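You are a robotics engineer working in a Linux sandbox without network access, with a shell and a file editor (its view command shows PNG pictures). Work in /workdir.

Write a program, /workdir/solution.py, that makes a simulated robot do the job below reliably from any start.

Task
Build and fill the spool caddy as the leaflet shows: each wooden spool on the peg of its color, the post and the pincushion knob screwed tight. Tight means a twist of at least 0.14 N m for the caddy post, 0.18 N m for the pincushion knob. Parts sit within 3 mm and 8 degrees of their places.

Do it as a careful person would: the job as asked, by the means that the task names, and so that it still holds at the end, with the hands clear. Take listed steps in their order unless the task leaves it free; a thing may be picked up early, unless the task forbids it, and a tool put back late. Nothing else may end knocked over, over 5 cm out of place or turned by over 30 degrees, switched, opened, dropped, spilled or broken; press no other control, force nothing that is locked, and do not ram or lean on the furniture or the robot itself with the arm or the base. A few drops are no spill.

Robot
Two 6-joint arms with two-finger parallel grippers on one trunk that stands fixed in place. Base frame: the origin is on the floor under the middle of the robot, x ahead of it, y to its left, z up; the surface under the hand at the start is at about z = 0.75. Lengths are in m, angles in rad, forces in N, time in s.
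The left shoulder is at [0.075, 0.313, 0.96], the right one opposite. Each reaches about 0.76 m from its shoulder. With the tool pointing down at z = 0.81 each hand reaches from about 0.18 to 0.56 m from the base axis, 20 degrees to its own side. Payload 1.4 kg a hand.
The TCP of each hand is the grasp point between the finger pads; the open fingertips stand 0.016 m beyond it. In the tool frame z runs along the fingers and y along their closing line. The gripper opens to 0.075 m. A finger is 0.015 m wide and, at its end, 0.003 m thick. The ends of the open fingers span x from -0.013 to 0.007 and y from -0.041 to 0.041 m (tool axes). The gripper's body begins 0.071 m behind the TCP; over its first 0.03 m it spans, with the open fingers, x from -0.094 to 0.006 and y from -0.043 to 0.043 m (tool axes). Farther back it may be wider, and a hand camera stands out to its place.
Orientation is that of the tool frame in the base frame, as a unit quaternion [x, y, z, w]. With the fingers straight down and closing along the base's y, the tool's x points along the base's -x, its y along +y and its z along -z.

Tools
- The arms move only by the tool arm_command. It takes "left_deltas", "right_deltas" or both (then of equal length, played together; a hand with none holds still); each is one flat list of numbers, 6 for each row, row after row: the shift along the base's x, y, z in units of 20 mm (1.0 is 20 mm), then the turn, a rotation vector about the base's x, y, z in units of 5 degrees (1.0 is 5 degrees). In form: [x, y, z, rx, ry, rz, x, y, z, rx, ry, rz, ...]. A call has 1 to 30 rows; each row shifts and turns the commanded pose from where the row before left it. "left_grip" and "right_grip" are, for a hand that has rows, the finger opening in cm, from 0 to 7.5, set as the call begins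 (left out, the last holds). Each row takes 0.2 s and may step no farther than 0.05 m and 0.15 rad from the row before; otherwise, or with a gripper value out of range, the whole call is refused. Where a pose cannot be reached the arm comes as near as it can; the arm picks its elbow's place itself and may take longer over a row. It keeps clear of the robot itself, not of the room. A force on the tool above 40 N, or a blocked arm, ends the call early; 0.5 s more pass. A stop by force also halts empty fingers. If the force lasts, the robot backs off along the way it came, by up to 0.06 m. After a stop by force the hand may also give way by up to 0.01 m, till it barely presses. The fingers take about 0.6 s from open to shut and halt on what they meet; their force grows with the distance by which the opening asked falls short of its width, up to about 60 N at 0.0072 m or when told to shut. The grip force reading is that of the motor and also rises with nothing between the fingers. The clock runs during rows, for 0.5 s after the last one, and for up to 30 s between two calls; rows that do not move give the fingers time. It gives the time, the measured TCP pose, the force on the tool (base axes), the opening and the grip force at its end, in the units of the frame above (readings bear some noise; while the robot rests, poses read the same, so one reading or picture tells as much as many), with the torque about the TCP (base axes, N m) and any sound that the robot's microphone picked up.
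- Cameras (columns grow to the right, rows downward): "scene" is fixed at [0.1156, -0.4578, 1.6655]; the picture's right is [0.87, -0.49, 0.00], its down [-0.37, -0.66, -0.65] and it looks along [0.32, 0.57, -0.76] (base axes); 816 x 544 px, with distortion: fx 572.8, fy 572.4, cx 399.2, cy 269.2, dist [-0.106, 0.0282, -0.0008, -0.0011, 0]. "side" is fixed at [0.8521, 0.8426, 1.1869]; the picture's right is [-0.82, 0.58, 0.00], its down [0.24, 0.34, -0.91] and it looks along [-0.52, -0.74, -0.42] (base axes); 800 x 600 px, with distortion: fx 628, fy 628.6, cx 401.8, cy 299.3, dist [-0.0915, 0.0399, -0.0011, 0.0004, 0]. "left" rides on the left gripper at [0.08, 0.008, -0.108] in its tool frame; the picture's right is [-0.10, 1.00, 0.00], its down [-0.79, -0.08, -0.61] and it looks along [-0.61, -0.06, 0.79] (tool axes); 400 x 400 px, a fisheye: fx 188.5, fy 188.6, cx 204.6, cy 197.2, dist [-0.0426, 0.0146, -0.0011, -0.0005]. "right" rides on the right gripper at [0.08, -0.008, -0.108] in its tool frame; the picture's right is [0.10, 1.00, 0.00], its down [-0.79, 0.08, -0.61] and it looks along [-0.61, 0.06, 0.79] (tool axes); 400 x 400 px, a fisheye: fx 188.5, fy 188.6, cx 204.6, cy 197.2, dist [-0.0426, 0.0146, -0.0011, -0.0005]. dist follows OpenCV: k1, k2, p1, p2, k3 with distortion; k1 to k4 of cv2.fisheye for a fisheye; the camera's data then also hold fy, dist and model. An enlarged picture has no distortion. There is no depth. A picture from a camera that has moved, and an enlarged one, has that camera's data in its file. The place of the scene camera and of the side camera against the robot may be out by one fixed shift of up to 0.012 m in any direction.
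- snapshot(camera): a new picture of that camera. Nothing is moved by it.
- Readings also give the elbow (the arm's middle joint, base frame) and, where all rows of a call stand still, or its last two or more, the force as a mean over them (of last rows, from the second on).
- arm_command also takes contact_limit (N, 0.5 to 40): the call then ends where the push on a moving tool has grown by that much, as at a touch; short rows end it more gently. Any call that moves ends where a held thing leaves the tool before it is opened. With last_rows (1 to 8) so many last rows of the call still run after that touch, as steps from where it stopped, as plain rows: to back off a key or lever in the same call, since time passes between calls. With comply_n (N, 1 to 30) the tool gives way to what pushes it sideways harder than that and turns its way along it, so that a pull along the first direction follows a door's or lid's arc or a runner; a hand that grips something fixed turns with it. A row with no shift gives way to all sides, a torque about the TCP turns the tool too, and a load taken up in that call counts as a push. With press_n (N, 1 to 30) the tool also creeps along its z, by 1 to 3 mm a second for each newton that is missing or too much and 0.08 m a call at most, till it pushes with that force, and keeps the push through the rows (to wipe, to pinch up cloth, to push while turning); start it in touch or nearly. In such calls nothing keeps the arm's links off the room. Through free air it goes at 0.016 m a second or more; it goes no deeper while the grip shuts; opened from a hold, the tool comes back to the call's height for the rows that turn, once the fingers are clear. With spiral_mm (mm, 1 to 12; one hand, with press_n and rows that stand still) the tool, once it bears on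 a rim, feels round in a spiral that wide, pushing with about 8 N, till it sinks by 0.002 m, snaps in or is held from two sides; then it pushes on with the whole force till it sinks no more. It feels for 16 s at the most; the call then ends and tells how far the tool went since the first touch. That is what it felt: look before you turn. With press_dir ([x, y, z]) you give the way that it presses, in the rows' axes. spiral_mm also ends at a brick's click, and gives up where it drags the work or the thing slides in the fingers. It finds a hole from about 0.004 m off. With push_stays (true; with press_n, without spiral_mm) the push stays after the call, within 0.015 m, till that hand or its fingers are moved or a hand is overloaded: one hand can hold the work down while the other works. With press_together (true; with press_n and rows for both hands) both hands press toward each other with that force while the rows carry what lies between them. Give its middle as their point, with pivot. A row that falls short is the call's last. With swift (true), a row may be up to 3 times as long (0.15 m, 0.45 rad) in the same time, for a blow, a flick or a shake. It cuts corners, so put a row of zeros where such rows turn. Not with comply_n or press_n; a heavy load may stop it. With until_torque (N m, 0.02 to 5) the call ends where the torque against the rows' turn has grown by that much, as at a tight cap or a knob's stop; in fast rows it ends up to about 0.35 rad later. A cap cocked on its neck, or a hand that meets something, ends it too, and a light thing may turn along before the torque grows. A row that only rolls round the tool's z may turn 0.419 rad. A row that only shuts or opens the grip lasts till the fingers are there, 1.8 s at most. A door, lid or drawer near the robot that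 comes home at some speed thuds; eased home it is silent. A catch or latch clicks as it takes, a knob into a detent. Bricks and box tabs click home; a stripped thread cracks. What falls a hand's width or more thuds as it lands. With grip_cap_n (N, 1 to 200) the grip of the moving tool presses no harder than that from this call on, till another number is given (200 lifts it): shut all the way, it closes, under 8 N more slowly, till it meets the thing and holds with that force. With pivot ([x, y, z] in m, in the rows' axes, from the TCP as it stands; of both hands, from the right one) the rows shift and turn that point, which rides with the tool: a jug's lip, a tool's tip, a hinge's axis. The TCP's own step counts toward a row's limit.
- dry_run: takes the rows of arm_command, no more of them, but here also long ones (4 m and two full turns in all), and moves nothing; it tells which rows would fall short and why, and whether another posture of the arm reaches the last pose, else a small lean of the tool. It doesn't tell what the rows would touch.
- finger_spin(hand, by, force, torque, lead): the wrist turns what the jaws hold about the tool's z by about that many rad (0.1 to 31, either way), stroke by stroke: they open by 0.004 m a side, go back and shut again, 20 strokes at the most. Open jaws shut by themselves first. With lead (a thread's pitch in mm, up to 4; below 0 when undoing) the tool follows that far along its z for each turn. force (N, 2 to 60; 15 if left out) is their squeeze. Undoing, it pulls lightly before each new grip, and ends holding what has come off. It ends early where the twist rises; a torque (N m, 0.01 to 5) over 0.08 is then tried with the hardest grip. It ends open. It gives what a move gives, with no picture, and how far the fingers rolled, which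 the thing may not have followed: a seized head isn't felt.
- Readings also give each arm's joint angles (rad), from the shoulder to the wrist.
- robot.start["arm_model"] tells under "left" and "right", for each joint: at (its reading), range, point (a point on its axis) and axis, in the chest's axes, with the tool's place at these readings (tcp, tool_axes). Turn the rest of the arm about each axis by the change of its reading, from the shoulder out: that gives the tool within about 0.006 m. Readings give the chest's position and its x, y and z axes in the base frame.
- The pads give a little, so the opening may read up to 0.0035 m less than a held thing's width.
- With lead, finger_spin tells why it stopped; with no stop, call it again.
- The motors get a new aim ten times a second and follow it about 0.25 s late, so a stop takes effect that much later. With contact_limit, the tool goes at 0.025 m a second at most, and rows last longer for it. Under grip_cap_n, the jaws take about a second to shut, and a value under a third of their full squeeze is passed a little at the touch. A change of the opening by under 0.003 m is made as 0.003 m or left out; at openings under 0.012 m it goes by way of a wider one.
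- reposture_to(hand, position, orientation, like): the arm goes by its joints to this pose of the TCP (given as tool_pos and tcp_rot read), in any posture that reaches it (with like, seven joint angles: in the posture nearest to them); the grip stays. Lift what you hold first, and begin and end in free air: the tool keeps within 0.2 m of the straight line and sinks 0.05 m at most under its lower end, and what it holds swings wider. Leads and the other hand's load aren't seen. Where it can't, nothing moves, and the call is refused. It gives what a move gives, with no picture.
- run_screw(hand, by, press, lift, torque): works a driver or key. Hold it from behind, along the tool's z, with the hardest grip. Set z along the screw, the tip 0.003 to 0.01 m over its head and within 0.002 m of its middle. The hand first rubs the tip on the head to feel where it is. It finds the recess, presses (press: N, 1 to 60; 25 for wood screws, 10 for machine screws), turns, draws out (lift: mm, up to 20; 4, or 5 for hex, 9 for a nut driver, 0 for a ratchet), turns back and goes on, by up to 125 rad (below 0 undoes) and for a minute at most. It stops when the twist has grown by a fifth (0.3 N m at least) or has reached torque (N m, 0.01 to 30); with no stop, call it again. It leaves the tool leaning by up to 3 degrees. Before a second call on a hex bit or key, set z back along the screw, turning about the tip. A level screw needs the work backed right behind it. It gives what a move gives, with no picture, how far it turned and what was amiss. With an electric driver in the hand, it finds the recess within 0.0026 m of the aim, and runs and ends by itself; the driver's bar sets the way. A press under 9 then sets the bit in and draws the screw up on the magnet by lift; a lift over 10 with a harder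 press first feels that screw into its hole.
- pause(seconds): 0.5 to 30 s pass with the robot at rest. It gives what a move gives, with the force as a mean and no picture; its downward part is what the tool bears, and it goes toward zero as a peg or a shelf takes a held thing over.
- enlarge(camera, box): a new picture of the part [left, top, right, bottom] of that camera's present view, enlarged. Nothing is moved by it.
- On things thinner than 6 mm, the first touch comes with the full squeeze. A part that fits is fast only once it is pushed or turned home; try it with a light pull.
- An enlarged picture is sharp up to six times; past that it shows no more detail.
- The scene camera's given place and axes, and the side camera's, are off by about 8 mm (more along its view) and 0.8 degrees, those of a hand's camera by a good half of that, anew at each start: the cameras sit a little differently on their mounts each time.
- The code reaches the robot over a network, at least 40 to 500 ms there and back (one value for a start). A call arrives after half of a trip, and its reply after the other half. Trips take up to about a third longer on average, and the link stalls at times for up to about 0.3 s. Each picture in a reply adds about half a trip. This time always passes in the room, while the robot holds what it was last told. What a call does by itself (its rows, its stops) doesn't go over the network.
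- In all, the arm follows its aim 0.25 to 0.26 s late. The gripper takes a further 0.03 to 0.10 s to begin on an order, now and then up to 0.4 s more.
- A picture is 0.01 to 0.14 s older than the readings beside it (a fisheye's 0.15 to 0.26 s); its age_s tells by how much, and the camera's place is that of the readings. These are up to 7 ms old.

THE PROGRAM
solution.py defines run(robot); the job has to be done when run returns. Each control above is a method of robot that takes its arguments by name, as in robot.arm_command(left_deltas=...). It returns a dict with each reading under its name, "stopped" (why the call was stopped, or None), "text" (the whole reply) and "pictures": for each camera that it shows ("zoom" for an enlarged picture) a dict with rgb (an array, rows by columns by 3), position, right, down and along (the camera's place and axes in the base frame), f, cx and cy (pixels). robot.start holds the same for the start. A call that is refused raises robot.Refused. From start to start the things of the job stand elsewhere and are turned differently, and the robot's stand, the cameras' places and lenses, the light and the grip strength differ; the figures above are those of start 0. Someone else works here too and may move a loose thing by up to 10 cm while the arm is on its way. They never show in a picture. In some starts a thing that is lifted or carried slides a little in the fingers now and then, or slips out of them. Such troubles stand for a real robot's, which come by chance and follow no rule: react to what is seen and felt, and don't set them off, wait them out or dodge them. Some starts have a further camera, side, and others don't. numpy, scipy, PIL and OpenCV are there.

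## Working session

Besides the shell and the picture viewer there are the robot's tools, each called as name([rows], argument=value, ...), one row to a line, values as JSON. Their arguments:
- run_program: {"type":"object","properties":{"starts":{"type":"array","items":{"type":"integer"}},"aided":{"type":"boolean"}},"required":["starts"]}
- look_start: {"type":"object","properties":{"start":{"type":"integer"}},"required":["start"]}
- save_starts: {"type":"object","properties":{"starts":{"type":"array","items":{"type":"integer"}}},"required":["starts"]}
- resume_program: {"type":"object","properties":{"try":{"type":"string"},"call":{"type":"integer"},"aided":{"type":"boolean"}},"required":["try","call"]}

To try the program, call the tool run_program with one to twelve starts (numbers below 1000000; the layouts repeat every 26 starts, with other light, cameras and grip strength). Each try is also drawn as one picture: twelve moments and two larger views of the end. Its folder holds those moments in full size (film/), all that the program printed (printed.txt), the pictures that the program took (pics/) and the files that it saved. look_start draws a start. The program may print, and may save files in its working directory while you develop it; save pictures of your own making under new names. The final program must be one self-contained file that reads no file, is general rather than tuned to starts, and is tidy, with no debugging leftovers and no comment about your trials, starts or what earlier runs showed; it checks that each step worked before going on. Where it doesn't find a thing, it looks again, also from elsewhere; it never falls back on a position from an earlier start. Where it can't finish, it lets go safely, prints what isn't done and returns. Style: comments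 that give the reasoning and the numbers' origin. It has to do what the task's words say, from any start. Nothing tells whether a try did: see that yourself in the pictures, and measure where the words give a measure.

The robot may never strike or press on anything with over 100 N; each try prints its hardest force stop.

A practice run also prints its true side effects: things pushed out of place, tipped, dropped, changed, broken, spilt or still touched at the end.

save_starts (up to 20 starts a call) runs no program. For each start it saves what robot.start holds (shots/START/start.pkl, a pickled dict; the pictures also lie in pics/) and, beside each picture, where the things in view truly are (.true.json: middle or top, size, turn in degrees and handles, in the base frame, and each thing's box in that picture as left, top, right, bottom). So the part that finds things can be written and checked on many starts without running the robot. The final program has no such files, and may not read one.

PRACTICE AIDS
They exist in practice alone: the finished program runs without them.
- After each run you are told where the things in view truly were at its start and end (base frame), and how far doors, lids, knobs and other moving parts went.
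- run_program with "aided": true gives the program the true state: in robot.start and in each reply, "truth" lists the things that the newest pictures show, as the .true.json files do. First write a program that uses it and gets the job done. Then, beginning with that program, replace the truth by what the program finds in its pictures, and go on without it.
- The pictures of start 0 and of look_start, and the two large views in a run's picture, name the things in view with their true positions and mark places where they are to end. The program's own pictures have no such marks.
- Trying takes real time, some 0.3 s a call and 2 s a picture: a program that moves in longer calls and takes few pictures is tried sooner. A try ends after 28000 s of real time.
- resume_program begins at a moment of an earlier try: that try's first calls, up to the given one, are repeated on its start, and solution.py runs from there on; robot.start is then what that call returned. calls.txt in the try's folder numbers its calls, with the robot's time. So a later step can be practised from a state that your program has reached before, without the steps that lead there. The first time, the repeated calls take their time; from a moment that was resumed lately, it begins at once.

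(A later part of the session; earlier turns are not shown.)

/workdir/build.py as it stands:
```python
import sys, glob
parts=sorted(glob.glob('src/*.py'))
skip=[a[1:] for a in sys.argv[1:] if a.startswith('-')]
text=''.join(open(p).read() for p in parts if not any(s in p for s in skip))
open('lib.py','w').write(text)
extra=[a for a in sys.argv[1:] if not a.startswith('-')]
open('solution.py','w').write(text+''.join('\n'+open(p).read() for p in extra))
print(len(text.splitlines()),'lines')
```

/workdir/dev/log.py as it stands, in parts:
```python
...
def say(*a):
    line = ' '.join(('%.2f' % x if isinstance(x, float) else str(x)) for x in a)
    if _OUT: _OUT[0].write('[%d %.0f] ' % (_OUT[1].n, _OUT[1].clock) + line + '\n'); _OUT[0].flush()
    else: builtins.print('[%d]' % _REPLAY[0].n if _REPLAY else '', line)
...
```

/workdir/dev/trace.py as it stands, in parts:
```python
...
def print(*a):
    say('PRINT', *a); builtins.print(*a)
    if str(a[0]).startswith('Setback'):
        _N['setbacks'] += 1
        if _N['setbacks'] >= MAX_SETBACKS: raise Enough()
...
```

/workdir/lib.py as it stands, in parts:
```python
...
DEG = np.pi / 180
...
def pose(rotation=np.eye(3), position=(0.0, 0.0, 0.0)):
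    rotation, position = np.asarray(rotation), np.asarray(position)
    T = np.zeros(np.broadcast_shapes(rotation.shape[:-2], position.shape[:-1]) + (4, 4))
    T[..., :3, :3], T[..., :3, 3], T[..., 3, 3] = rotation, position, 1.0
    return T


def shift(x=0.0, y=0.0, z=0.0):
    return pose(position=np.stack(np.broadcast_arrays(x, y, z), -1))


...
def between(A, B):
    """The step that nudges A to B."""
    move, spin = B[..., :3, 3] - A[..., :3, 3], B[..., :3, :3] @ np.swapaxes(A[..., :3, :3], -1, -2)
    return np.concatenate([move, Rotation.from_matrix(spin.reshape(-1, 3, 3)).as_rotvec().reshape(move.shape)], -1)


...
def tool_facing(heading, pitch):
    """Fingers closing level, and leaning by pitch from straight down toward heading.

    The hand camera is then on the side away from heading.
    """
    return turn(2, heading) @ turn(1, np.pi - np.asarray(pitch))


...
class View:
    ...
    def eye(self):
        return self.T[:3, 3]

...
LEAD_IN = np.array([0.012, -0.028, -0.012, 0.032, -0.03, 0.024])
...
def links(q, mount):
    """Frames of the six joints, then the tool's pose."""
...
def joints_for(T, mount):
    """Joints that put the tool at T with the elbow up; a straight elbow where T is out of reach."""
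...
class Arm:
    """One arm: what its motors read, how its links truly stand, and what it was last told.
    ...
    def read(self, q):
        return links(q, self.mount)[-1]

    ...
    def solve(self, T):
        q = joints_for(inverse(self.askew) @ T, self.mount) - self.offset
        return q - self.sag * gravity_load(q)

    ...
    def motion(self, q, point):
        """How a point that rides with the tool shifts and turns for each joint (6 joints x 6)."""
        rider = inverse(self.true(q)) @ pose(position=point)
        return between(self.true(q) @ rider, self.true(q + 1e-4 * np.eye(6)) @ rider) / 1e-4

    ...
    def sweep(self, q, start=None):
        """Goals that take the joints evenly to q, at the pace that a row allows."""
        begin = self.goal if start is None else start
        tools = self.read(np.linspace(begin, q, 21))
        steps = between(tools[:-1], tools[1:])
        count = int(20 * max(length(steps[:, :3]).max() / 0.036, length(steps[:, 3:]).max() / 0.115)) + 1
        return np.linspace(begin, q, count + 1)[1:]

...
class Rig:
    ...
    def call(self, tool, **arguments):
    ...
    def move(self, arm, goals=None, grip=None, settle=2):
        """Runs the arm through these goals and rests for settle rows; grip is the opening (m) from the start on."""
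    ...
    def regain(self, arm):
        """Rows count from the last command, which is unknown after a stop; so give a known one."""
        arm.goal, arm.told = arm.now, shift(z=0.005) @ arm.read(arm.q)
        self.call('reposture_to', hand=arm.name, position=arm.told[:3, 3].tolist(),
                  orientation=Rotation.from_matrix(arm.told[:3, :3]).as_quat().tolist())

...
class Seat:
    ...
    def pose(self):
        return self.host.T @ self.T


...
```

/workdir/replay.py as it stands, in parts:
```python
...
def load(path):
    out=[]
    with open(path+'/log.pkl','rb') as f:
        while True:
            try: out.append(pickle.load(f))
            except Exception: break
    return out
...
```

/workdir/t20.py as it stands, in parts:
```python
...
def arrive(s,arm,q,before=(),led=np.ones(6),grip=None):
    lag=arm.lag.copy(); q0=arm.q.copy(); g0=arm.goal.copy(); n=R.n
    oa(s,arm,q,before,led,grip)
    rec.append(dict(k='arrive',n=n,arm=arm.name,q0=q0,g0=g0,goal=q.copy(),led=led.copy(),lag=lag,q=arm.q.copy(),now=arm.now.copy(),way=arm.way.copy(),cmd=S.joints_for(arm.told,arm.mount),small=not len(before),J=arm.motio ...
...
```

```bash
cd /workdir && cat > t24.py <<'E'
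import pickle,numpy as np,sys
from replay import *
import lib as S
np.set_printoptions(precision=0,suppress=True,linewidth=200)
run=sys.argv[1]
rec=pickle.load(open('v/rec_%s.pkl'%run,'rb')); L=load('runs/'+run)
for b,c in zip(rec,rec[1:]):
    if b['k']=='arrive' and c['k']=='measure' and b['small'] and any(int(a.split('-')[0])<=b['n']<=int(a.split('-')[1]) for a in sys.argv[2:]):
        name,k,r=L[b['n']]; a=b['arm']; assert name=='arm_command'
        mount=np.array([0.06,0.3 if a=='left' else -0.3,0.96]); q=b['q']
        J=S.between(S.links(q,mount)[-1],S.links(q+1e-4*np.eye(6),mount)[-1])/1e-4
        W=np.r_[r.get(a+'_mean force',r[a+'_force']),r[a+'_moment']]
        j=np.array(r[a+'_joint angles'])
        print(b['n'],'cmd-read',(b['cmd']-b['q'])*1000,'torque',-J@W/S.STIFFNESS*1000,'diff',(b['cmd']-b['q']+J@W/S.STIFFNESS)*1000,'ang',(q-[j[0]*(1 if a=='left' else -1),j[1],j[3]-np.pi/2,j[4],0,0])[:4]*1000)
E
python3 t24.py 019_start9 420-445 613-633 722-741; python3 t24.py 019_start0 285-340
```

```text
420 cmd-read [ -6.  22.  -4.   1.  14. -13.] torque [ -6.   5.  -8. -97.  -1. -10.] diff [-1. 18.  3. 98. 15. -3.] ang [1647.    0.    1.   -2.]
425 cmd-read [ -6.  31.   0.  -6.  19. -10.] torque [ -3.  25.  17.  51.  -1. -12.] diff [ -3.   6. -17. -57.  20.   2.] ang [1647.   -0.   -0.    0.]
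430 cmd-read [ -6.  25.   6. -22.  13. -12.] torque [ -1.   5.  -7. -98.   1. -10.] diff [-4. 20. 13. 75. 12. -2.] ang [1644.    0.   -1.    0.]
435 cmd-read [ -6.  33.  -2. -11.  15.  -9.] torque [ -2.  23.  14.  31.   2. -10.] diff [ -4.  10. -16. -42.  13.   1.] ang [1644.    1.   -0.    0.]
440 cmd-read [ -5.  25.   4. -26.  17. -10.] torque [  -3.   -0.  -18. -175.    0.   -7.] diff [ -2.  25.  22. 149.  17.  -3.] ang [1643.    3.   -7.    4.]
445 cmd-read [ -4.  21.   2. -18.  10. -14.] torque [  -3.    5.   -9. -105.   -2.   -8.] diff [-0. 16. 10. 87. 12. -5.] ang [1643.    1.   -3.    3.]
613 cmd-read [-12.  24.   9. -13.  26.  -7.] torque [-6. 18. 12. 28. -9. -8.] diff [ -6.   6.  -3. -41.  35.   1.] ang [-359.    0.   -1.   -2.]
618 cmd-read [-11.  24.  16. -18.  21. -11.] torque [-6. 21. 16. 46. -7. -9.] diff [ -5.   3.   0. -63.  28.  -1.] ang [-360.    0.    0.    1.]
623 cmd-read [-11.  27.   9. -16.  19.  -7.] torque [ -4.  25.  18.  54.   0. -10.] diff [ -7.   2.  -9. -70.  19.   4.] ang [-363.   -2.    2.   -3.]
628 cmd-read [-11.  20.  16. -16.  22.  -6.] torque [-5. 19. 13. 31. -3. -7.] diff [ -5.   1.   3. -47.  26.   1.] ang [-363.    0.    0.   -0.]
633 cmd-read [-10.  19.  21. -24.  22. -11.] torque [-2. 20. 12. 24.  5. -3.] diff [ -8.  -1.   9. -48.  17.  -7.] ang [-364.   -2.    2.   -2.]
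722 cmd-read [-10.   4.  45. -38.  22. -10.] torque [-5. 19. 12. 25. 22. -4.] diff [ -5. -15.  34. -62.   0.  -6.] ang [-253.   -2.    5.   -5.]
726 cmd-read [ -9.   1.  41. -38.  39.  -8.] torque [-21.  28.  29. 118. -19. -20.] diff [  12.  -27.   13. -156.   59.   12.] ang [-255.   -0.    1.    0.]
730 cmd-read [ -8.  -3.  43. -36.  21.  -9.] torque [-19.  21.  24. 106. -20. -18.] diff [  11.  -24.   19. -142.   40.    9.] ang [-255.   -0.    1.   -1.]
733 cmd-read [ -7.  -4.  48. -36.  21. -12.] torque [ -9.  20.  19.  77.   0. -14.] diff [   2.  -24.   29. -113.   21.    2.] ang [-255.   -1.    3.   -3.]
737 cmd-read [ -8.  -7.  44. -33.  33.  -4.] torque [-19.  21.  27. 126. -32. -24.] diff [  12.  -28.   16. -159.   65.   20.] ang [-254.   -0.    2.   -1.]
741 cmd-read [ -8.  -7.  36. -31.  43.  -8.] torque [-21.  23.  31. 151. -37. -29.] diff [  14.  -30.    5. -182.   80.   22.] ang [-254.    1.   -0.    1.]
285 cmd-read [-13.  27.   6. -22.  14. -21.] torque [ -4.  16.  12.  28.  -9. -12.] diff [-10.  11.  -6. -50.  22.  -9.] ang [-1079.    -1.     1.    -2.]
289 cmd-read [-13.  26.   7. -18.  11. -19.] torque [ -6.  20.  16.  44. -15. -12.] diff [ -7.   5.  -8. -62.  26.  -7.] ang [-1081.     0.     1.    -0.]
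293 cmd-read [-12.  24.   8. -18.  12. -20.] torque [-1. 21. 17. 52. -0. -9.] diff [-11.   3.  -8. -70.  12. -12.] ang [-1082.     0.     0.    -1.]
324 cmd-read [-16.  22.  13. -21.  17. -18.] torque [ -5.  18.  15.  43. -11. -11.] diff [-11.   4.  -2. -64.  28.  -6.] ang [-839.    1.    2.   -2.]
328 cmd-read [-15.  22.  17. -25.  13. -22.] torque [ -4.  18.  15.  44. -12. -14.] diff [-11.   4.   1. -70.  25.  -9.] ang [-841.    1.   -2.    3.]
332 cmd-read [-15.  24.  11. -21.  17. -20.] torque [ -4.  16.  14.  43. -12. -13.] diff [-10.   8.  -4. -65.  29.  -7.] ang [-841.   -0.    1.   -2.]
336 cmd-read [-14.  22.  14. -29.  17. -17.] torque [ -4.  14.  11.  25.  -8. -10.] diff [-10.   8.   4. -55.  25.  -7.] ang [-843.   -0.   -1.    0.]
340 cmd-read [-14.  23.  16. -27.  16. -16.] torque [ -5.  18.  16.  48. -13.  -8.] diff [ -9.   5.   0. -75.  30.  -8.] ang [-844.    1.   -3.    2.]
```

```bash
cd /workdir && cat > dev/x8.py <<'E'
@logged
def run(robot):
    rig = Rig(robot); arm = rig.arms[0]; rng = np.random.default_rng(0); out = []
    rig.regain(arm); rig.move(arm, grip=0.03)
    def rec(tag):
        out.append(dict(tag=tag, pos=k, cmd=joints_for(arm.told, arm.mount), q=arm.q.copy(), goal=arm.goal.copy(), J=arm.motion(arm.now, (arm.tool @ shift(z=0.02))[:3, 3]), F=arm.force))
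    for k, (x, y, h) in enumerate([(0.45, 0.12, -0.45), (0.58, 0.12, -0.35)]):
        T = shift(x, y, 0.90) @ tool_facing(h, 40 * DEG); q0 = arm.solve(T)
        rig.move(arm, arm.sweep(arm.solve(shift(z=0.05) @ T))); rig.arrive(arm, q0, arm.sweep(q0 + LEAD_IN)); say(q0)
        arm.lag = Arm('left', robot.start).lag
        for tag, rows, size in (('A', 3, 1), ('B', 1, 1), ('C', 8, 1), ('D', 2, 2)):
            for i in range(7):
                q = q0 + rng.uniform(-0.002, 0.002, 6); via = q + size * LEAD_IN
                rig.move(arm, [via, via, *np.linspace(via, q, rows + 1)[1:]]); rec(tag)
                if i < 2: rig.call('pause', seconds=1.0); rec(tag + 'p')
        for size in (0.1, 0.2):
            for i in range(2):
                q = q0 + rng.uniform(-0.002, 0.002, 6); via = q + LEAD_IN
                rig.move(arm, [via, via, *np.linspace(via, q, 4)[1:]]); rec('S0')
                for j in range(5):
                    q = q - size * LEAD_IN; rig.move(arm, [q], settle=1); rec('S%.1f' % size)
        pickle.dump(out, open('out.pkl', 'wb'))
E
python3 build.py dev/log.py dev/x8.py; grep -v "overview\|calib\|STATE" runs/019_start9/say.txt | sed 's/  */ /g; s/\[ /[/g; s/ dheld.*//; s/ sup.*//' | cut -c1-100 | sed -n '/^\[600 /,/^\[710 /p'
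```

```text
2110 lines
[600 875] inspect [-0.02 -0.34 -0.31] lean [-0. 0.05 0. ] ++++
[600 875] plan white [457 380 779] t0 left cost 0.16 seat pitch 40 open 44 q [0.2 0.39 0.75 -0.29 -0
[603 883] hover [0.65 0.42 0. ] [457 380 779] t0 ok
[604 887] down err [-0.25 -0.69 -0.09] F [-0.5 1.4 4.3]
[607 890] held [-0.4 0.21 -0.82] swing 0.0 open 28.6/20.2
[609 896] held [-0.68 -0.09 0.8 ] swing 1.9 open 27.8/20.2
[613 896] gauge [0.88 -0.09 44.22] lean [-0.27 1.68 0. ] ++++
[618 902] gauge [-2.14 -3.09 31.66] lean [-0.27 1.07 0. ] ++++
[623 906] gauge [0.19 0.5 33.66] lean [0.72 0.3 0. ] ++++
[628 910] gauge [-2.25 -0.69 31.25] lean [0.01 0.45 0. ] ++++
[633 915] gauge [-0.23 0.05 29.92] lean [0.11 0.21 0. ] ++++
[638 919] gauge [-0.59 -0.45 31.2 ] lean [0.16 0.24 0. ] ++++
[643 923] gauge [-0.03 0.87 27.54] lean [0.35 -0.02 0. ] ++++
[648 927] gauge [-0.41 1.04 31.65] lean [0.44 1.07 0. ] ++++
[653 932] gauge [-0.96 -0.39 32.36] lean [-0.02 -0.13 0. ] ++++
[658 936] gauge [-1.19 0.4 32.07] lean [0.13 0.04 0. ] ++++
[663 940] gauge [-0.48 0.45 27.28] lean [0.18 -0.13 0. ] ++++
[668 944] gauge [-2.1 -0.3 29.91] lean [0.16 0.98 0. ] ++++
[673 948] gauge [0.07 0.32 32. ] lean [-0.1 0.33 0. ] ++++
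[678 953] gauge [-1.1 -0.75 30.17] lean [0.04 0.12 0. ] ++++
[683 957] gauge [1.13 -0.84 33.51] lean [-0. -0.38 0. ] ++++
[688 962] gauge [-0.61 -0.77 29.54] lean [0.06 0.15 0. ] ++++
[693 966] gauge [1.46 1.17 33.65] lean [0.36 -0.2 0. ] ++++
[698 971] gauge [0.64 -0.26 31.53] lean [0.13 -0.17 0. ] ++++
[703 975] gauge [0.72 -0.21 25.18] lean [0.12 -0.27 0. ] ++++
[710 984] inspect [0.05 -0.19 -0.31] lean [-0.05 0.04 0. ] ++++
```

run_program(starts=[0,9])

```text
start 0: the program ran to its end; ended at 213 s after 126 calls; force stops 0; side effects: none; picture: runs/020_start0/film.png
truly, at the start (base frame, m): caddy base middle [0.523, 0.092, 0.775], turned -101.0 degrees; green wooden spool middle [0.516, 0.353, 0.779], turned -168.0 degrees; white wooden spool middle [0.47, 0.315, 0.779], turned 180.0 degrees; red wooden spool middle [0.697, 0.357, 0.77], turned 95.0 degrees; purple wooden spool middle [0.486, 0.437, 0.764], turned 4.0 degrees; yellow wooden spool middle [0.525, 0.298, 0.779], turned -5.0 degrees; blue wooden spool middle [0.638, 0.457, 0.77], turned -156.0 degrees; orange wooden spool middle [0.379, 0.264, 0.77], turned -92.0 degrees; upper caddy tier middle [0.498, -0.105, 0.769], turned -90.0 degrees; pink-wound steel bobbin middle [0.454, -0.234, 0.765], turned -163.0 degrees; pink-wound steel bobbin middle [0.506, -0.221, 0.765], turned -90.0 degrees; pink-wound steel bobbin middle [0.433, -0.338, 0.756], turned 144.0 degrees; brass thimble middle [0.548, -0.241, 0.77], turned 180.0 degrees; caddy post middle [0.612, 0.27, 0.772], turned -32.0 degrees; pincushion knob middle [0.601, -0.133, 0.781], turned 55.0 degrees; spool board middle [0.53, 0.315, 0.754], turned -90.0 degrees
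truly, at the end (base frame, m): caddy base middle [0.523, 0.092, 0.775], turned -101.0 degrees; green wooden spool middle [0.516, 0.353, 0.779], turned -168.0 degrees; white wooden spool middle [0.47, 0.315, 0.779], turned 180.0 degrees; red wooden spool middle [0.697, 0.357, 0.77], turned 95.0 degrees; purple wooden spool middle [0.486, 0.437, 0.764], turned 4.0 degrees; yellow wooden spool middle [0.525, 0.298, 0.779], turned -5.0 degrees; blue wooden spool middle [0.638, 0.457, 0.77], turned -156.0 degrees; orange wooden spool middle [0.379, 0.264, 0.77], turned -92.0 degrees; upper caddy tier middle [0.498, -0.105, 0.769], turned -90.0 degrees; pink-wound steel bobbin middle [0.454, -0.234, 0.765], turned -163.0 degrees; pink-wound steel bobbin middle [0.506, -0.221, 0.765], turned -90.0 degrees; pink-wound steel bobbin middle [0.433, -0.338, 0.756], turned 144.0 degrees; brass thimble middle [0.548, -0.241, 0.77], turned 180.0 degrees; caddy post middle [0.612, 0.27, 0.772], turned -32.0 degrees; pincushion knob middle [0.601, -0.133, 0.781], turned 55.0 degrees; spool caddy leaflet middle [0.763, 0.075, 0.883], turned -89.0 degrees

start 9: the program ran to its end; ended at 240 s after 126 calls; force stops 0; side effects: none; picture: runs/020_start9/film.png
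truly, at the start (base frame, m): caddy base middle [0.546, 0.125, 0.775], turned -97.0 degrees; green wooden spool middle [0.463, 0.439, 0.779], turned 179.0 degrees; white wooden spool middle [0.461, 0.379, 0.779], turned 179.0 degrees; red wooden spool middle [0.648, 0.49, 0.77], turned -100.0 degrees; purple wooden spool middle [0.459, 0.507, 0.764], turned -179.0 degrees; yellow wooden spool middle [0.521, 0.377, 0.779], turned 179.0 degrees; blue wooden spool middle [0.753, 0.41, 0.77], turned 105.0 degrees; orange wooden spool middle [0.302, 0.156, 0.77], turned 117.0 degrees; upper caddy tier middle [0.538, -0.064, 0.769], turned -20.0 degrees; pink-wound steel bobbin middle [0.451, -0.165, 0.765], turned 52.0 degrees; pink-wound steel bobbin middle [0.501, -0.158, 0.765], turned 16.0 degrees; pink-wound steel bobbin middle [0.415, 0.089, 0.756], turned 36.0 degrees; brass thimble middle [0.368, -0.226, 0.761], turned 156.0 degrees; caddy post middle [0.575, 0.308, 0.773], turned 36.0 degrees; pincushion knob middle [0.729, -0.154, 0.772], turned -160.0 degrees; bobbin board middle [0.54, -0.095, 0.758], turned -90.0 degrees
truly, at the end (base frame, m): caddy base middle [0.546, 0.125, 0.775], turned -97.0 degrees; green wooden spool middle [0.463, 0.439, 0.779], turned 179.0 degrees; white wooden spool middle [0.461, 0.379, 0.779], turned 179.0 degrees; red wooden spool middle [0.648, 0.49, 0.77], turned -100.0 degrees; purple wooden spool middle [0.459, 0.507, 0.764], turned -179.0 degrees; yellow wooden spool middle [0.521, 0.377, 0.779], turned 179.0 degrees; blue wooden spool middle [0.753, 0.41, 0.77], turned 105.0 degrees; orange wooden spool middle [0.302, 0.156, 0.77], turned 117.0 degrees; upper caddy tier middle [0.538, -0.064, 0.769], turned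 -20.0 degrees; pink-wound steel bobbin middle [0.451, -0.165, 0.765], turned 52.0 degrees; pink-wound steel bobbin middle [0.501, -0.158, 0.765], turned 16.0 degrees; pink-wound steel bobbin middle [0.415, 0.089, 0.756], turned 36.0 degrees; brass thimble middle [0.368, -0.226, 0.761], turned 156.0 degrees; caddy post middle [0.575, 0.308, 0.773], turned 36.0 degrees; pincushion knob middle [0.729, -0.154, 0.772], turned -160.0 degrees; spool caddy leaflet middle [0.765, 0.149, 0.883], turned -91.0 degrees
```

```bash
cd /workdir; cat > t25.py <<'E'
import pickle,numpy as np,sys
np.set_printoptions(precision=1,suppress=True,linewidth=200)
for run in sys.argv[1:]:
    O=pickle.load(open('runs/%s/out.pkl'%run,'rb'))
    for k in sorted({o['pos'] for o in O}):
        for tag in dict.fromkeys(o['tag'] for o in O):
            S=[o for o in O if o['pos']==k and o['tag']==tag]
            if tag[0]=='S': continue
            if tag[-1]=='p':
                continue
            D=np.array([o['cmd']-o['q'] for o in S])*1000; M=np.array([(o['cmd']-o['q'])@o['J'][:,:3] for o in S])*1000
            late=[(b['q']-a['q'])@a['J'][:,:3]*1000 for a,b in zip(O,O[1:]) if b['pos']==k and b['tag']==tag+'p']
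            print(run[-6:],k,tag,'lag',D.mean(0).round(),'sd',D.std(0),'mm sd',M.std(0),'late',np.abs(late).max(0) if late else '')
        for a,b in zip(O,O[1:]):
            if b['pos']==k and b['tag']=='S0.1' and run[-1]=='0' and k==0: print('   step',(b['cmd']-a['cmd'])*1000,'->',(b['q']-a['q'])*1000,(b['q']-a['q'])@a['J'][:,:3]*1000)
        for t in ('S0.1','S0.2'):
            E=np.array([((b['q']-a['q'])-(b['cmd']-a['cmd']))@a['J'][:,:3]*1000 for a,b in zip(O,O[1:]) if b['pos']==k and b['tag']==t])
            if len(E): print('  ',t,'err mean',E.mean(0),'sd',E.std(0))
E
python3 t25.py 020_start0 020_start9
```

```text
start0 0 A lag [ -6.  20.  10. -15.   9.  -8.] sd [0.9 1.2 2.8 2.  2.3 1.5] mm sd [0.7 0.2 0.6] late [0.2 0.1 0.3]
start0 0 B lag [ -7.  20.  11. -17.  12. -10.] sd [0.8 2.2 4.3 4.3 1.7 1.8] mm sd [0.6 0.3 0.5] late [0.3 0.2 1.3]
start0 0 C lag [ -8.  17.  12. -13.  16. -13.] sd [1.1 1.  2.4 3.6 3.  1.6] mm sd [0.7 0.3 0.6] late [0.1 0.1 0.3]
start0 0 D lag [-11.  11.  11. -11.  17. -13.] sd [1.3 1.  2.7 3.9 2.7 1.2] mm sd [0.2 0.4 0.3] late [0.1 0.1 0.1]
   step [-1.2  2.8  1.2 -3.2  3.  -2.4] -> [-0.1  2.9 -0.2 -5.7 -0.9 -2. ] [ 0.9 -0.7 -0.4]
   step [-1.2  2.8  1.2 -3.2  3.  -2.4] -> [ 0.   1.8  4.3 -6.3  0.6 -1.8] [-0.1  0.1 -1.5]
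   step [-1.2  2.8  1.2 -3.2  3.  -2.4] -> [-0.2  1.5 -0.5 -0.3  0.3 -0.5] [ 0.1 -0.1 -0.4]
   step [-1.2  2.8  1.2 -3.2  3.  -2.4] -> [-1.2  3.3 -0.2 -3.1  0.8 -0.9] [ 0.3 -0.6 -0.9]
   step [-1.2  2.8  1.2 -3.2  3.  -2.4] -> [-5.3  6.6 -0.3 -2.7 12.6 -7.4] [ 0.  -0.4 -2.3]
   step [-1.2  2.8  1.2 -3.2  3.  -2.4] -> [-0.5  1.9 -0.5  1.5  1.9 -0.2] [-0.2  0.2 -0.8]
   step [-1.2  2.8  1.2 -3.2  3.  -2.4] -> [-0.5  0.9  0.3 -3.   0.7 -0.3] [ 0.4 -0.3 -0.1]
   step [-1.2  2.8  1.2 -3.2  3.  -2.4] -> [-6.1  5.2  0.8 -4.2 13.5 -7.8] [ 0.1 -0.6 -1.9]
   step [-1.2  2.8  1.2 -3.2  3.  -2.4] -> [-0.4  3.1 -0.4 -5.2  0.5  0.3] [ 0.9 -0.5 -0.5]
   step [-1.2  2.8  1.2 -3.2  3.  -2.4] -> [-0.7  3.4  0.5 -3.9  0.4 -0.5] [ 0.3 -0.4 -1.1]
   S0.1 err mean [ 0.2 -0.2  0.2] sd [0.4 0.3 0.7]
   S0.2 err mean [ 0.1  0.2 -0. ] sd [0.3 0.7 0.3]
start0 1 A lag [ -9.  19.  11. -11.  17. -13.] sd [1.  1.4 5.  4.7 4.7 1.2] mm sd [1.  0.7 1.8] late [0.2 0.1 0.4]
start0 1 B lag [ -8.  24.   9. -12.  17. -13.] sd [0.9 3.  3.9 5.1 2.2 1.1] mm sd [0.8 0.9 1.7] late [0.  0.1 0.3]
start0 1 C lag [ -9.  22.  12. -16.  18. -15.] sd [0.5 1.9 1.4 2.1 3.3 2.7] mm sd [0.5 0.5 1. ] late [0.2 0.1 0.3]
start0 1 D lag [ -7.  18.  17. -22.  20. -17.] sd [0.7 2.3 5.3 4.1 1.1 0.8] mm sd [0.5 0.4 0.5] late [0.1 0.1 0.4]
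   S0.1 err mean [ 0.1  0.4 -0. ] sd [0.3 0.6 1.2]
   S0.2 err mean [0.2 0.  0.4] sd [0.8 0.6 1.6]
start9 0 A lag [ -7.  19.  11. -14.   9.  -7.] sd [1.3 2.3 1.4 2.5 2.  2.3] mm sd [0.5 0.5 0.8] late [0.2 0.1 0.3]
start9 0 B lag [-10.  16.  14. -14.  13. -12.] sd [0.8 2.7 3.9 3.3 1.3 1.8] mm sd [0.8 0.4 0.9] late [0.3 0.1 1. ]
start9 0 C lag [ -9.  17.  11.  -9.  12. -13.] sd [0.8 1.2 3.2 4.9 2.  2.2] mm sd [0.4 0.4 0.5] late [0.2 0.  0.3]
start9 0 D lag [-13.  11.   9.  -7.  18. -17.] sd [2.7 3.3 7.6 5.4 2.6 3. ] mm sd [1.3 1.2 1.1] late [0.1 0.  0.3]
   S0.1 err mean [ 0.1 -0.1  0. ] sd [0.5 0.2 0.5]
   S0.2 err mean [-0.  -0.   0.1] sd [0.6 0.5 0.9]
start9 1 A lag [ -8.  19.  11.  -8.  12. -12.] sd [1.6 3.2 7.4 4.2 2.  2.3] mm sd [1.2 0.8 1.6] late [0.6 0.2 0.7]
start9 1 B lag [ -9.  23.  10. -10.  14. -13.] sd [ 1.1  4.7 10.6  7.3  2.7  1.8] mm sd [1.7 0.8 2.1] late [0.5 0.3 0.6]
start9 1 C lag [ -9.  20.  11. -16.  15. -13.] sd [1.1 1.6 4.  3.3 3.  2. ] mm sd [1.  0.5 2. ] late [0.2 0.1 0.3]
start9 1 D lag [ -6.  20.   9. -14.  17. -19.] sd [1.7 3.8 8.5 5.7 1.3 1.5] mm sd [1.1 0.6 0.9] late [0.1 0.  0.3]
   S0.1 err mean [-0.   0.  -0.4] sd [0.5 0.6 1.4]
   S0.2 err mean [ 0.2 -0.1  0.2] sd [0.8 0.9 2. ]
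```

```bash
cd /workdir && python3 - <<'E'
from replay import *
import lib as S, numpy as np
np.set_printoptions(precision=3,suppress=True)
L=load('runs/019_start0')
for a in 'left','right':
    m=np.array([0.06,0.3 if a=='left' else -0.3,0.96]); Q=[];J=[]
    for n,k,r in L:
        if n=='arm_command':
            Q.append(S.joints_for(S.pose(S.Rotation.from_quat(r[a+'_tcp_rot']).as_matrix(),r[a+'_tool_pos']),m)); J.append(np.array(r[a+'_joint angles'])[[0,1,3,4,5,6]])
    Q=np.array(Q);J=np.array(J)
    s=np.sign([np.corrcoef(Q[:,i],J[:,i])[0,1] for i in range(6)]); print(a,s,(J-s*Q).mean(0),(J-s*Q).std(0))
L=load('runs/020_start0'); print(L[1][1],L[1][2]['clock'],L[1][2]['text'][-300:])
E
```

```text
left [-1.  1.  1.  1.  1. -1.] [-0.     0.     1.571 -0.     1.571  0.   ] [0.001 0.001 0.001 0.002 0.001 0.001]
right [ 1.  1.  1.  1. -1.  1.] [ 0.    -0.     1.571  0.     1.57  -0.   ] [0.001 0.001 0.001 0.001 0.001 0.001]
{'hand': 'left', 'position': [0.23519999999999994, 0.4905999999999999, 0.9713999999999999], 'orientation': [-0.00399987800558124, 0.999969501395304, 0.0029999085041857577, -0.005999817008371993]} 0.8 2, -1.0, 0.0]
right_moment: [-0.05, 0.01, 0.0]
right_opening: 0.0751
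right_finger_force: 0.1
right_joint angles: [-0.445, 0.105, 0.0, 1.766, 1.283, 1.583, -0.435]
right_elbow: [0.103, -0.3209, 1.2229]
chest position: [0.0, 0.0002, 0.96]
chest axes: [[1.0, 0.0, 0.0], [0.0, 1.0, 0.0], [0.0, 0.0, 1.0]]
```

```bash
cd /workdir && cat > dev/x9.py <<'E'
@logged
def run(robot):
    rig = Rig(robot); arm = rig.arms[0]; rng = np.random.default_rng(0); out = []
    rig.regain(arm); rig.move(arm, grip=0.03)
    def rec(tag):
        out.append(dict(tag=tag, pos=k, cmd=joints_for(arm.told, arm.mount), q=arm.q.copy(), goal=arm.goal.copy(), J=arm.motion(arm.now, (arm.tool @ shift(z=0.02))[:3, 3]), F=arm.force, t=robot.clock))
    def joint(q):
        arm.goal, arm.told, s = q, arm.read(q), arm.side
        like = [-s * q[0], q[1], 0.0, q[2] + np.pi / 2, q[3], s * q[4] + np.pi / 2, -s * q[5]]
        rig.call('reposture_to', hand=arm.name, position=arm.told[:3, 3].tolist(), orientation=Rotation.from_matrix(arm.told[:3, :3]).as_quat().tolist(), like=[float(v) for v in like])
    for k, (x, y, h) in enumerate([(0.45, 0.12, -0.45), (0.58, 0.12, -0.35)]):
        T = shift(x, y, 0.90) @ tool_facing(h, 40 * DEG); q0 = arm.solve(T)
        rig.move(arm, arm.sweep(arm.solve(shift(z=0.05) @ T))); joint(q0)
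        for tag, size in (('A', 1.5), ('B', 2.5)):
            for i in range(7):
                q = q0 + rng.uniform(-0.002, 0.002, 6); via = q + size * LEAD_IN
                joint(via); joint(q); rec(tag)
                if i < 3: rig.call('pause', seconds=1.0); rec(tag + 'p')
        for size in (0.1, 0.2):
            for i in range(2):
                q = q0 + rng.uniform(-0.002, 0.002, 6); via = q + 2 * LEAD_IN
                joint(via); joint(q); rec('S0')
                for j in range(5):
                    q = q - size * LEAD_IN; joint(q); rec('S%.1f' % size)
        pickle.dump(out, open('out.pkl', 'wb'))
    say([round(o['t'], 1) for o in out])
E
python3 build.py dev/log.py dev/x9.py
```

```text
2110 lines
```

run_program(starts=[0], aided=true)

```text
start 0: the program ran to its end; ended at 120 s after 130 calls; force stops 0; side effects: none; picture: runs/021_start0/film.png
truly, at the start (base frame, m): caddy base middle [0.523, 0.092, 0.775], turned -101.0 degrees; green wooden spool middle [0.516, 0.353, 0.779], turned -168.0 degrees; white wooden spool middle [0.47, 0.315, 0.779], turned 180.0 degrees; red wooden spool middle [0.697, 0.357, 0.77], turned 95.0 degrees; purple wooden spool middle [0.486, 0.437, 0.764], turned 4.0 degrees; yellow wooden spool middle [0.525, 0.298, 0.779], turned -5.0 degrees; blue wooden spool middle [0.638, 0.457, 0.77], turned -156.0 degrees; orange wooden spool middle [0.379, 0.264, 0.77], turned -92.0 degrees; upper caddy tier middle [0.498, -0.105, 0.769], turned -90.0 degrees; pink-wound steel bobbin middle [0.454, -0.234, 0.765], turned -163.0 degrees; pink-wound steel bobbin middle [0.506, -0.221, 0.765], turned -90.0 degrees; pink-wound steel bobbin middle [0.433, -0.338, 0.756], turned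 144.0 degrees; brass thimble middle [0.548, -0.241, 0.77], turned 180.0 degrees; caddy post middle [0.612, 0.27, 0.772], turned -32.0 degrees; pincushion knob middle [0.601, -0.133, 0.781], turned 55.0 degrees; spool board middle [0.53, 0.315, 0.754], turned -90.0 degrees
truly, at the end (base frame, m): caddy base middle [0.523, 0.092, 0.775], turned -101.0 degrees; green wooden spool middle [0.516, 0.353, 0.779], turned -168.0 degrees; white wooden spool middle [0.47, 0.315, 0.779], turned 180.0 degrees; red wooden spool middle [0.697, 0.357, 0.77], turned 95.0 degrees; purple wooden spool middle [0.486, 0.437, 0.764], turned 4.0 degrees; yellow wooden spool middle [0.525, 0.298, 0.779], turned -5.0 degrees; blue wooden spool middle [0.638, 0.457, 0.77], turned -156.0 degrees; orange wooden spool middle [0.379, 0.264, 0.77], turned -92.0 degrees; upper caddy tier middle [0.498, -0.105, 0.769], turned -90.0 degrees; pink-wound steel bobbin middle [0.454, -0.234, 0.765], turned -163.0 degrees; pink-wound steel bobbin middle [0.506, -0.221, 0.765], turned -90.0 degrees; pink-wound steel bobbin middle [0.433, -0.338, 0.756], turned 144.0 degrees; brass thimble middle [0.548, -0.241, 0.77], turned 180.0 degrees; caddy post middle [0.612, 0.27, 0.772], turned -32.0 degrees; pincushion knob middle [0.601, -0.133, 0.781], turned 55.0 degrees; spool caddy leaflet middle [0.763, 0.075, 0.883], turned -89.0 degrees
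```

```bash
cd /workdir && cut -c1-300 runs/021_start0/say.txt; python3 t25.py 021_start0
```

```text
[131 120] [8.7, 10.2, 11.9, 13.4, 15.1, 16.6, 18.3, 19.9, 21.5, 23.2, 24.8, 26.4, 28.0, 29.6, 31.3, 32.9, 34.6, 36.2, 37.9, 39.6, 41.2, 42.0, 42.8, 43.6, 44.4, 45.1, 46.8, 47.6, 48.4, 49.1, 49.9, 50.7, 52.4, 53.1, 53.9, 54.7, 55.5, 56.3, 58.0, 58.7, 59.5, 60.3, 61.1, 61.9, 66.4, 68.0, 69.6, 71.2, 72
[131 120] real time 69.45
start0 0 A lag [ -4.  16.   9. -23.  17. -15.] sd [1.  1.4 2.2 2.  1.2 1.2] mm sd [0.7 0.5 1.3] late [1.5 0.6 1. ]
start0 0 B lag [-12.  20.  11. -30.  25. -20.] sd [1.  1.  1.9 1.5 2.  1.1] mm sd [0.7 0.3 1. ] late [3.1 1.  0.5]
   step [-1.2  2.8  1.2 -3.2  3.  -2.4] -> [ 0.5  7.3 -0.3 -8.2  3.4 -2.9] [ 1.6  0.1 -1.9]
   step [-1.2  2.8  1.2 -3.2  3.  -2.4] -> [-2.8  0.6  2.  -6.8  5.  -2.6] [ 0.6 -0.8 -0.1]
   step [-1.2  2.8  1.2 -3.2  3.  -2.4] -> [-0.9  1.4  2.3 -3.2  1.4 -2.9] [-0.2 -0.2 -1. ]
   step [-1.2  2.8  1.2 -3.2  3.  -2.4] -> [-3.9  4.7  0.6 -2.2 10.2 -2.1] [ 0.   0.1 -1.9]
   step [-1.2  2.8  1.2 -3.2  3.  -2.4] -> [-0.1  1.1  3.3 -6.9 -0.7 -2.5] [ 0.2 -0.4 -0.8]
   step [-1.2  2.8  1.2 -3.2  3.  -2.4] -> [-2.7  4.7 -1.4 -5.7 15.9 -9.8] [ 1.8  0.7 -0.8]
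   step [-1.2  2.8  1.2 -3.2  3.  -2.4] -> [ 0.8  0.8  2.5 -9.9 -1.4  0.6] [ 1.3 -0.5  0. ]
   step [-1.2  2.8  1.2 -3.2  3.  -2.4] -> [-1.3  3.3 -0.9 -2.1  5.6 -8. ] [ 0.5 -0.1 -0.8]
   step [-1.2  2.8  1.2 -3.2  3.  -2.4] -> [-0.5  2.8  0.2 -3.3  1.7 -4. ] [ 0.4 -0.3 -0.8]
   step [-1.2  2.8  1.2 -3.2  3.  -2.4] -> [-3.7  0.2  1.9 -9.4  7.5 -0.4] [ 1.3 -0.8  0.5]
   S0.1 err mean [ 0.7 -0.1  0.4] sd [0.7 0.4 0.7]
   S0.2 err mean [ 0.6 -0.   0.2] sd [1.1 0.5 1.2]
start0 1 A lag [ -5.  15.  10. -22.  18. -16.] sd [0.6 0.6 3.3 3.2 2.1 1.5] mm sd [1.3 0.6 1.6] late [1.8 0.5 0.2]
start0 1 B lag [-11.  31.  10. -27.  23. -19.] sd [0.6 1.5 2.5 2.9 1.9 0.6] mm sd [0.5 0.3 0.8] late [1.8 1.3 3.8]
   S0.1 err mean [ 0.5 -0.   0.7] sd [1.  0.4 1.2]
   S0.2 err mean [ 0.8 -0.1  1. ] sd [1.4 0.4 1.9]
```

```bash
cd /workdir && cat > dev/x10.py <<'E'
@logged
def run(robot):
    rig = Rig(robot); arm = rig.arms[0]
    rig.regain(arm); rig.move(arm, grip=0.03); arm.lag = arm.lag * 0; arm.play = arm.play * 0
    T = shift(0.5, 0.12, 0.90) @ tool_facing(-0.4, 40 * DEG); q = arm.solve(T)
    rig.move(arm, arm.sweep(q + 3 * LEAD_IN)); rig.move(arm, np.linspace(q + 3 * LEAD_IN, q, 5))
    np.set_printoptions(precision=0)
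    for j, size in ((4, 3), (0, 1.5), (3, 3), (2, 2), (1, 2), (5, 3)):
        q0 = arm.q.copy(); rows = []; say('joint', j + 1, 'lag', (q - arm.q) * 1000)
        for i in range(12):
            q = q - np.sign(LEAD_IN) * np.eye(6)[j] * size * 1e-3; rig.move(arm, [q], settle=2); rows.append(np.r_[(arm.q - q0) * 1000, arm.force * 10])
        for row, name in zip(np.array(rows).T, '123456xyz'):
            if np.ptp(row) > (2.5 if name < 'x' else 12): say('  ', name, row)
E
python3 build.py dev/log.py dev/x10.py
```

```text
2110 lines
```

run_program(starts=[0], aided=true)

```text
start 0: the program ran to its end; ended at 93 s after 76 calls; force stops 0; side effects: none; picture: runs/022_start0/film.png
truly, at the start (base frame, m): caddy base middle [0.523, 0.092, 0.775], turned -101.0 degrees; green wooden spool middle [0.516, 0.353, 0.779], turned -168.0 degrees; white wooden spool middle [0.47, 0.315, 0.779], turned 180.0 degrees; red wooden spool middle [0.697, 0.357, 0.77], turned 95.0 degrees; purple wooden spool middle [0.486, 0.437, 0.764], turned 4.0 degrees; yellow wooden spool middle [0.525, 0.298, 0.779], turned -5.0 degrees; blue wooden spool middle [0.638, 0.457, 0.77], turned -156.0 degrees; orange wooden spool middle [0.379, 0.264, 0.77], turned -92.0 degrees; upper caddy tier middle [0.498, -0.105, 0.769], turned -90.0 degrees; pink-wound steel bobbin middle [0.454, -0.234, 0.765], turned -163.0 degrees; pink-wound steel bobbin middle [0.506, -0.221, 0.765], turned -90.0 degrees; pink-wound steel bobbin middle [0.433, -0.338, 0.756], turned 144.0 degrees; brass thimble middle [0.548, -0.241, 0.77], turned 180.0 degrees; caddy post middle [0.612, 0.27, 0.772], turned -32.0 degrees; pincushion knob middle [0.601, -0.133, 0.781], turned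 55.0 degrees; spool board middle [0.53, 0.315, 0.754], turned -90.0 degrees
truly, at the end (base frame, m): caddy base middle [0.523, 0.092, 0.775], turned -101.0 degrees; green wooden spool middle [0.516, 0.353, 0.779], turned -168.0 degrees; white wooden spool middle [0.47, 0.315, 0.779], turned 180.0 degrees; red wooden spool middle [0.697, 0.357, 0.77], turned 95.0 degrees; purple wooden spool middle [0.486, 0.437, 0.764], turned 4.0 degrees; yellow wooden spool middle [0.525, 0.298, 0.779], turned -5.0 degrees; blue wooden spool middle [0.638, 0.457, 0.77], turned -156.0 degrees; orange wooden spool middle [0.379, 0.264, 0.77], turned -92.0 degrees; upper caddy tier middle [0.498, -0.105, 0.769], turned -90.0 degrees; pink-wound steel bobbin middle [0.454, -0.234, 0.765], turned -163.0 degrees; pink-wound steel bobbin middle [0.506, -0.221, 0.765], turned -90.0 degrees; pink-wound steel bobbin middle [0.433, -0.338, 0.756], turned 144.0 degrees; brass thimble middle [0.548, -0.241, 0.77], turned 180.0 degrees; caddy post middle [0.612, 0.27, 0.772], turned -32.0 degrees; pincushion knob middle [0.601, -0.133, 0.781], turned 55.0 degrees; spool board middle [0.53, 0.315, 0.754], turned -90.0 degrees
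```

```bash
cd /workdir && cut -d']' -f2- runs/022_start0/say.txt | sed 's/  */ /g; s/\. / /g'
```

```text
 joint 5 lag [-10 18 8 -18 15 -15.]
 1 [-1 -3 -3 -3 -3 -3 -4 -4 -4 -4 -4 -4.]
 2 [1 0 1 1 2 2 2 3 3 3 3 3.]
 3 [-1 0 -1 -1 -1 -1 -2 -2 -2 -1 -2 -2.]
 4 [ 1 -1 2 1 0 -0 2 1 2 2 3 2.]
 5 [ 4 11 12 12 18 18 25 25 32 32 38 38.]
 x [-18 -8 3 0 1 -8 0 -2 2 4 -3 1.]
 y [21 19 15 10 -1 14 15 3 7 7 10 9.]
 z [38 20 28 23 28 21 23 30 21 25 24 20.]
 joint 1 lag [ -5 14 10 -21 13 -10.]
 1 [ -0 0 -1 -3 -4 -6 -7 -10 -10 -13 -13 -15.]
 3 [0 0 0 1 3 2 2 2 3 2 2 4.]
 4 [ -1 -1 -1 -2 -5 -1 -8 -9 -10 -9 -9 -11.]
 5 [0 0 2 4 5 5 7 6 6 5 5 4.]
 6 [-0 0 0 -2 -2 -2 -3 -3 -3 -4 -2 -3.]
 x [-17 -17 -19 2 -5 -13 16 4 -7 -6 1 -2.]
 y [13 13 20 23 20 22 6 12 14 7 2 8.]
 z [17 13 12 24 17 13 25 25 20 24 26 9.]
 joint 4 lag [ -8 14 6 -10 10 -7.]
 3 [-2 -3 -2 -1 -1 -1 2 -1 -1 -1 -0 0.]
 4 [ 3 0 -0 -1 -14 -14 -20 -17 -17 -30 -31 -31.]
 x [ -2 9 2 -13 7 -10 11 -3 -24 29 11 -2.]
 y [18 -2 12 16 -7 12 5 -2 10 1 5 6.]
 z [21 34 20 16 25 23 23 11 3 32 15 13.]
 joint 3 lag [ -6 12 5 -15 8 -7.]
 3 [ 0 1 -0 2 4 8 12 13 12 12 12 16.]
 4 [-0 -1 -1 -3 -3 -6 -8 -8 -6 -7 -7 -6.]
 x [ 14 2 15 5 34 29 14 21 -12 10 18 19.]
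 y [ 4 8 0 -5 -10 -6 -4 -9 7 7 -4 -10.]
 z [14 31 27 32 31 27 14 24 14 27 22 19.]
 joint 2 lag [-4 9 13 -9 7 -6.]
 2 [-0 0 -0 -0 1 4 4 5 6 11 11 13.]
 3 [1 1 1 4 3 5 5 6 5 6 6 6.]
 4 [-1 -1 0 -2 0 -2 -2 -3 -1 -1 -2 -3.]
 5 [ 0 0 0 -0 -0 2 2 2 1 -2 -2 -0.]
 x [ 14 6 10 13 -15 -26 -27 -9 -10 -34 -23 -14.]
 y [ 7 4 -5 2 5 26 25 17 25 20 19 12.]
 z [19 28 28 38 35 10 30 14 26 25 20 21.]
 joint 6 lag [-3 20 7 -6 7 -5.]
 4 [-1 -1 -2 1 0 -1 2 1 1 0 -0 -1.]
 5 [-0 0 0 -2 -2 1 0 0 2 2 2 2.]
 6 [ 0 -0 -0 -3 -3 -14 -14 -14 -24 -24 -24 -24.]
 x [-14 -10 -8 -14 -12 -12 -17 -18 -24 -19 -31 -34.]
 y [20 1 17 21 -2 6 17 15 11 12 19 26.]
 z [29 17 21 28 27 23 24 24 14 26 15 19.]
 real time 54.08
```

```bash
cd /workdir && grep -n -i -A3 "spiral\|felt\|feel" runs/00[6-9]*/say.txt runs/01[0-3]*/say.txt | cut -c1-260 | head -30; sed -n '/spiral/,+3p' dev/x3.py dev/x6.py | cut -c1-220 | head -20
```

```text
runs/012_start4/say.txt:24:[39 142] spiral took 20.10 F [ 1.5 -6.8  7.5]
runs/012_start4/say.txt-25-[40 142] yellow_in off [  1.73  -0.61 -28.91] lean [-3.24  3.36 57.1 ] sup 0.70 0.50 base [ 1.22  4.37 -1.96 15.99]
runs/012_start4/say.txt-26-[43 145] yellow_done off [  1.32   0.51 -30.09] lean [-2.05  0.25 57.26] sup 0.74 0.64 base [ 0.45  2.42  0.34 22.98]
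runs/012_start4/say.txt-27-[47 153] orange hover err [-11.16  39.91 -43.27  -0.45   8.     2.37] part moved [ 0.01 -2.73  1.  ] sup 0.86 tilt 0.24
--
runs/012_start4/say.txt:54:[86 225] spiral2 took 21.40 F [ 1.5 -9.7  4.7]
runs/012_start4/say.txt-55-[87 225] red_in off [ -2.44  27.58 -36.8 ] lean [-6.78  1.26 56.88] sup 0.14 0.12 base [-3.12  0.91  4.19 -2.06]
runs/012_start4/say.txt-56-[90 228] red_done off [  0.8   -2.45 -26.99] lean [ 0.98  0.67 57.28] sup 0.08 0.11 base [ 1.49  4.61  0.2  -0.3 ]
runs/012_start4/say.txt-57-[93 233] white hover err [11.81 21.29  6.41  2.95 -0.27  0.81] part moved [-1.09  2.22  0.75] sup 0.89 tilt 0.21
    for colour, mode in (('green', 'direct'), ('yellow', 'spiral'), ('orange', 'direct'), ('red', 'spiral2'), ('white', 'sweep'), ('purple', 'direct')):
        rig.look_fixed('scene', ball(np.array([0.5, 0.3, 0.75]), 0.3))
        t = robot.truth[colour + ' wooden spool']; shape = spool_shape(colour)
        if t['tilt'] > 5: continue
            if mode == 'spiral2': rig.move(arm, arm.line(pose(position=start[:3, 1] * 0.002) @ start)); gauge(rig, arm, shape, held, base, tip, colour + '_pre', others, ())
            r = rig.call('arm_command', left_deltas=[0.0] * 12, press_n=4, spiral_mm=4, press_dir=[0, 0, -1]); say(r['stopped'], '|', r['text'].split('chest axes')[-1][-300:])
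            arm.told = arm.read(arm.q); arm.goal = arm.now
        say(mode, 'took', robot.clock - t0, 'F', arm.force)
```

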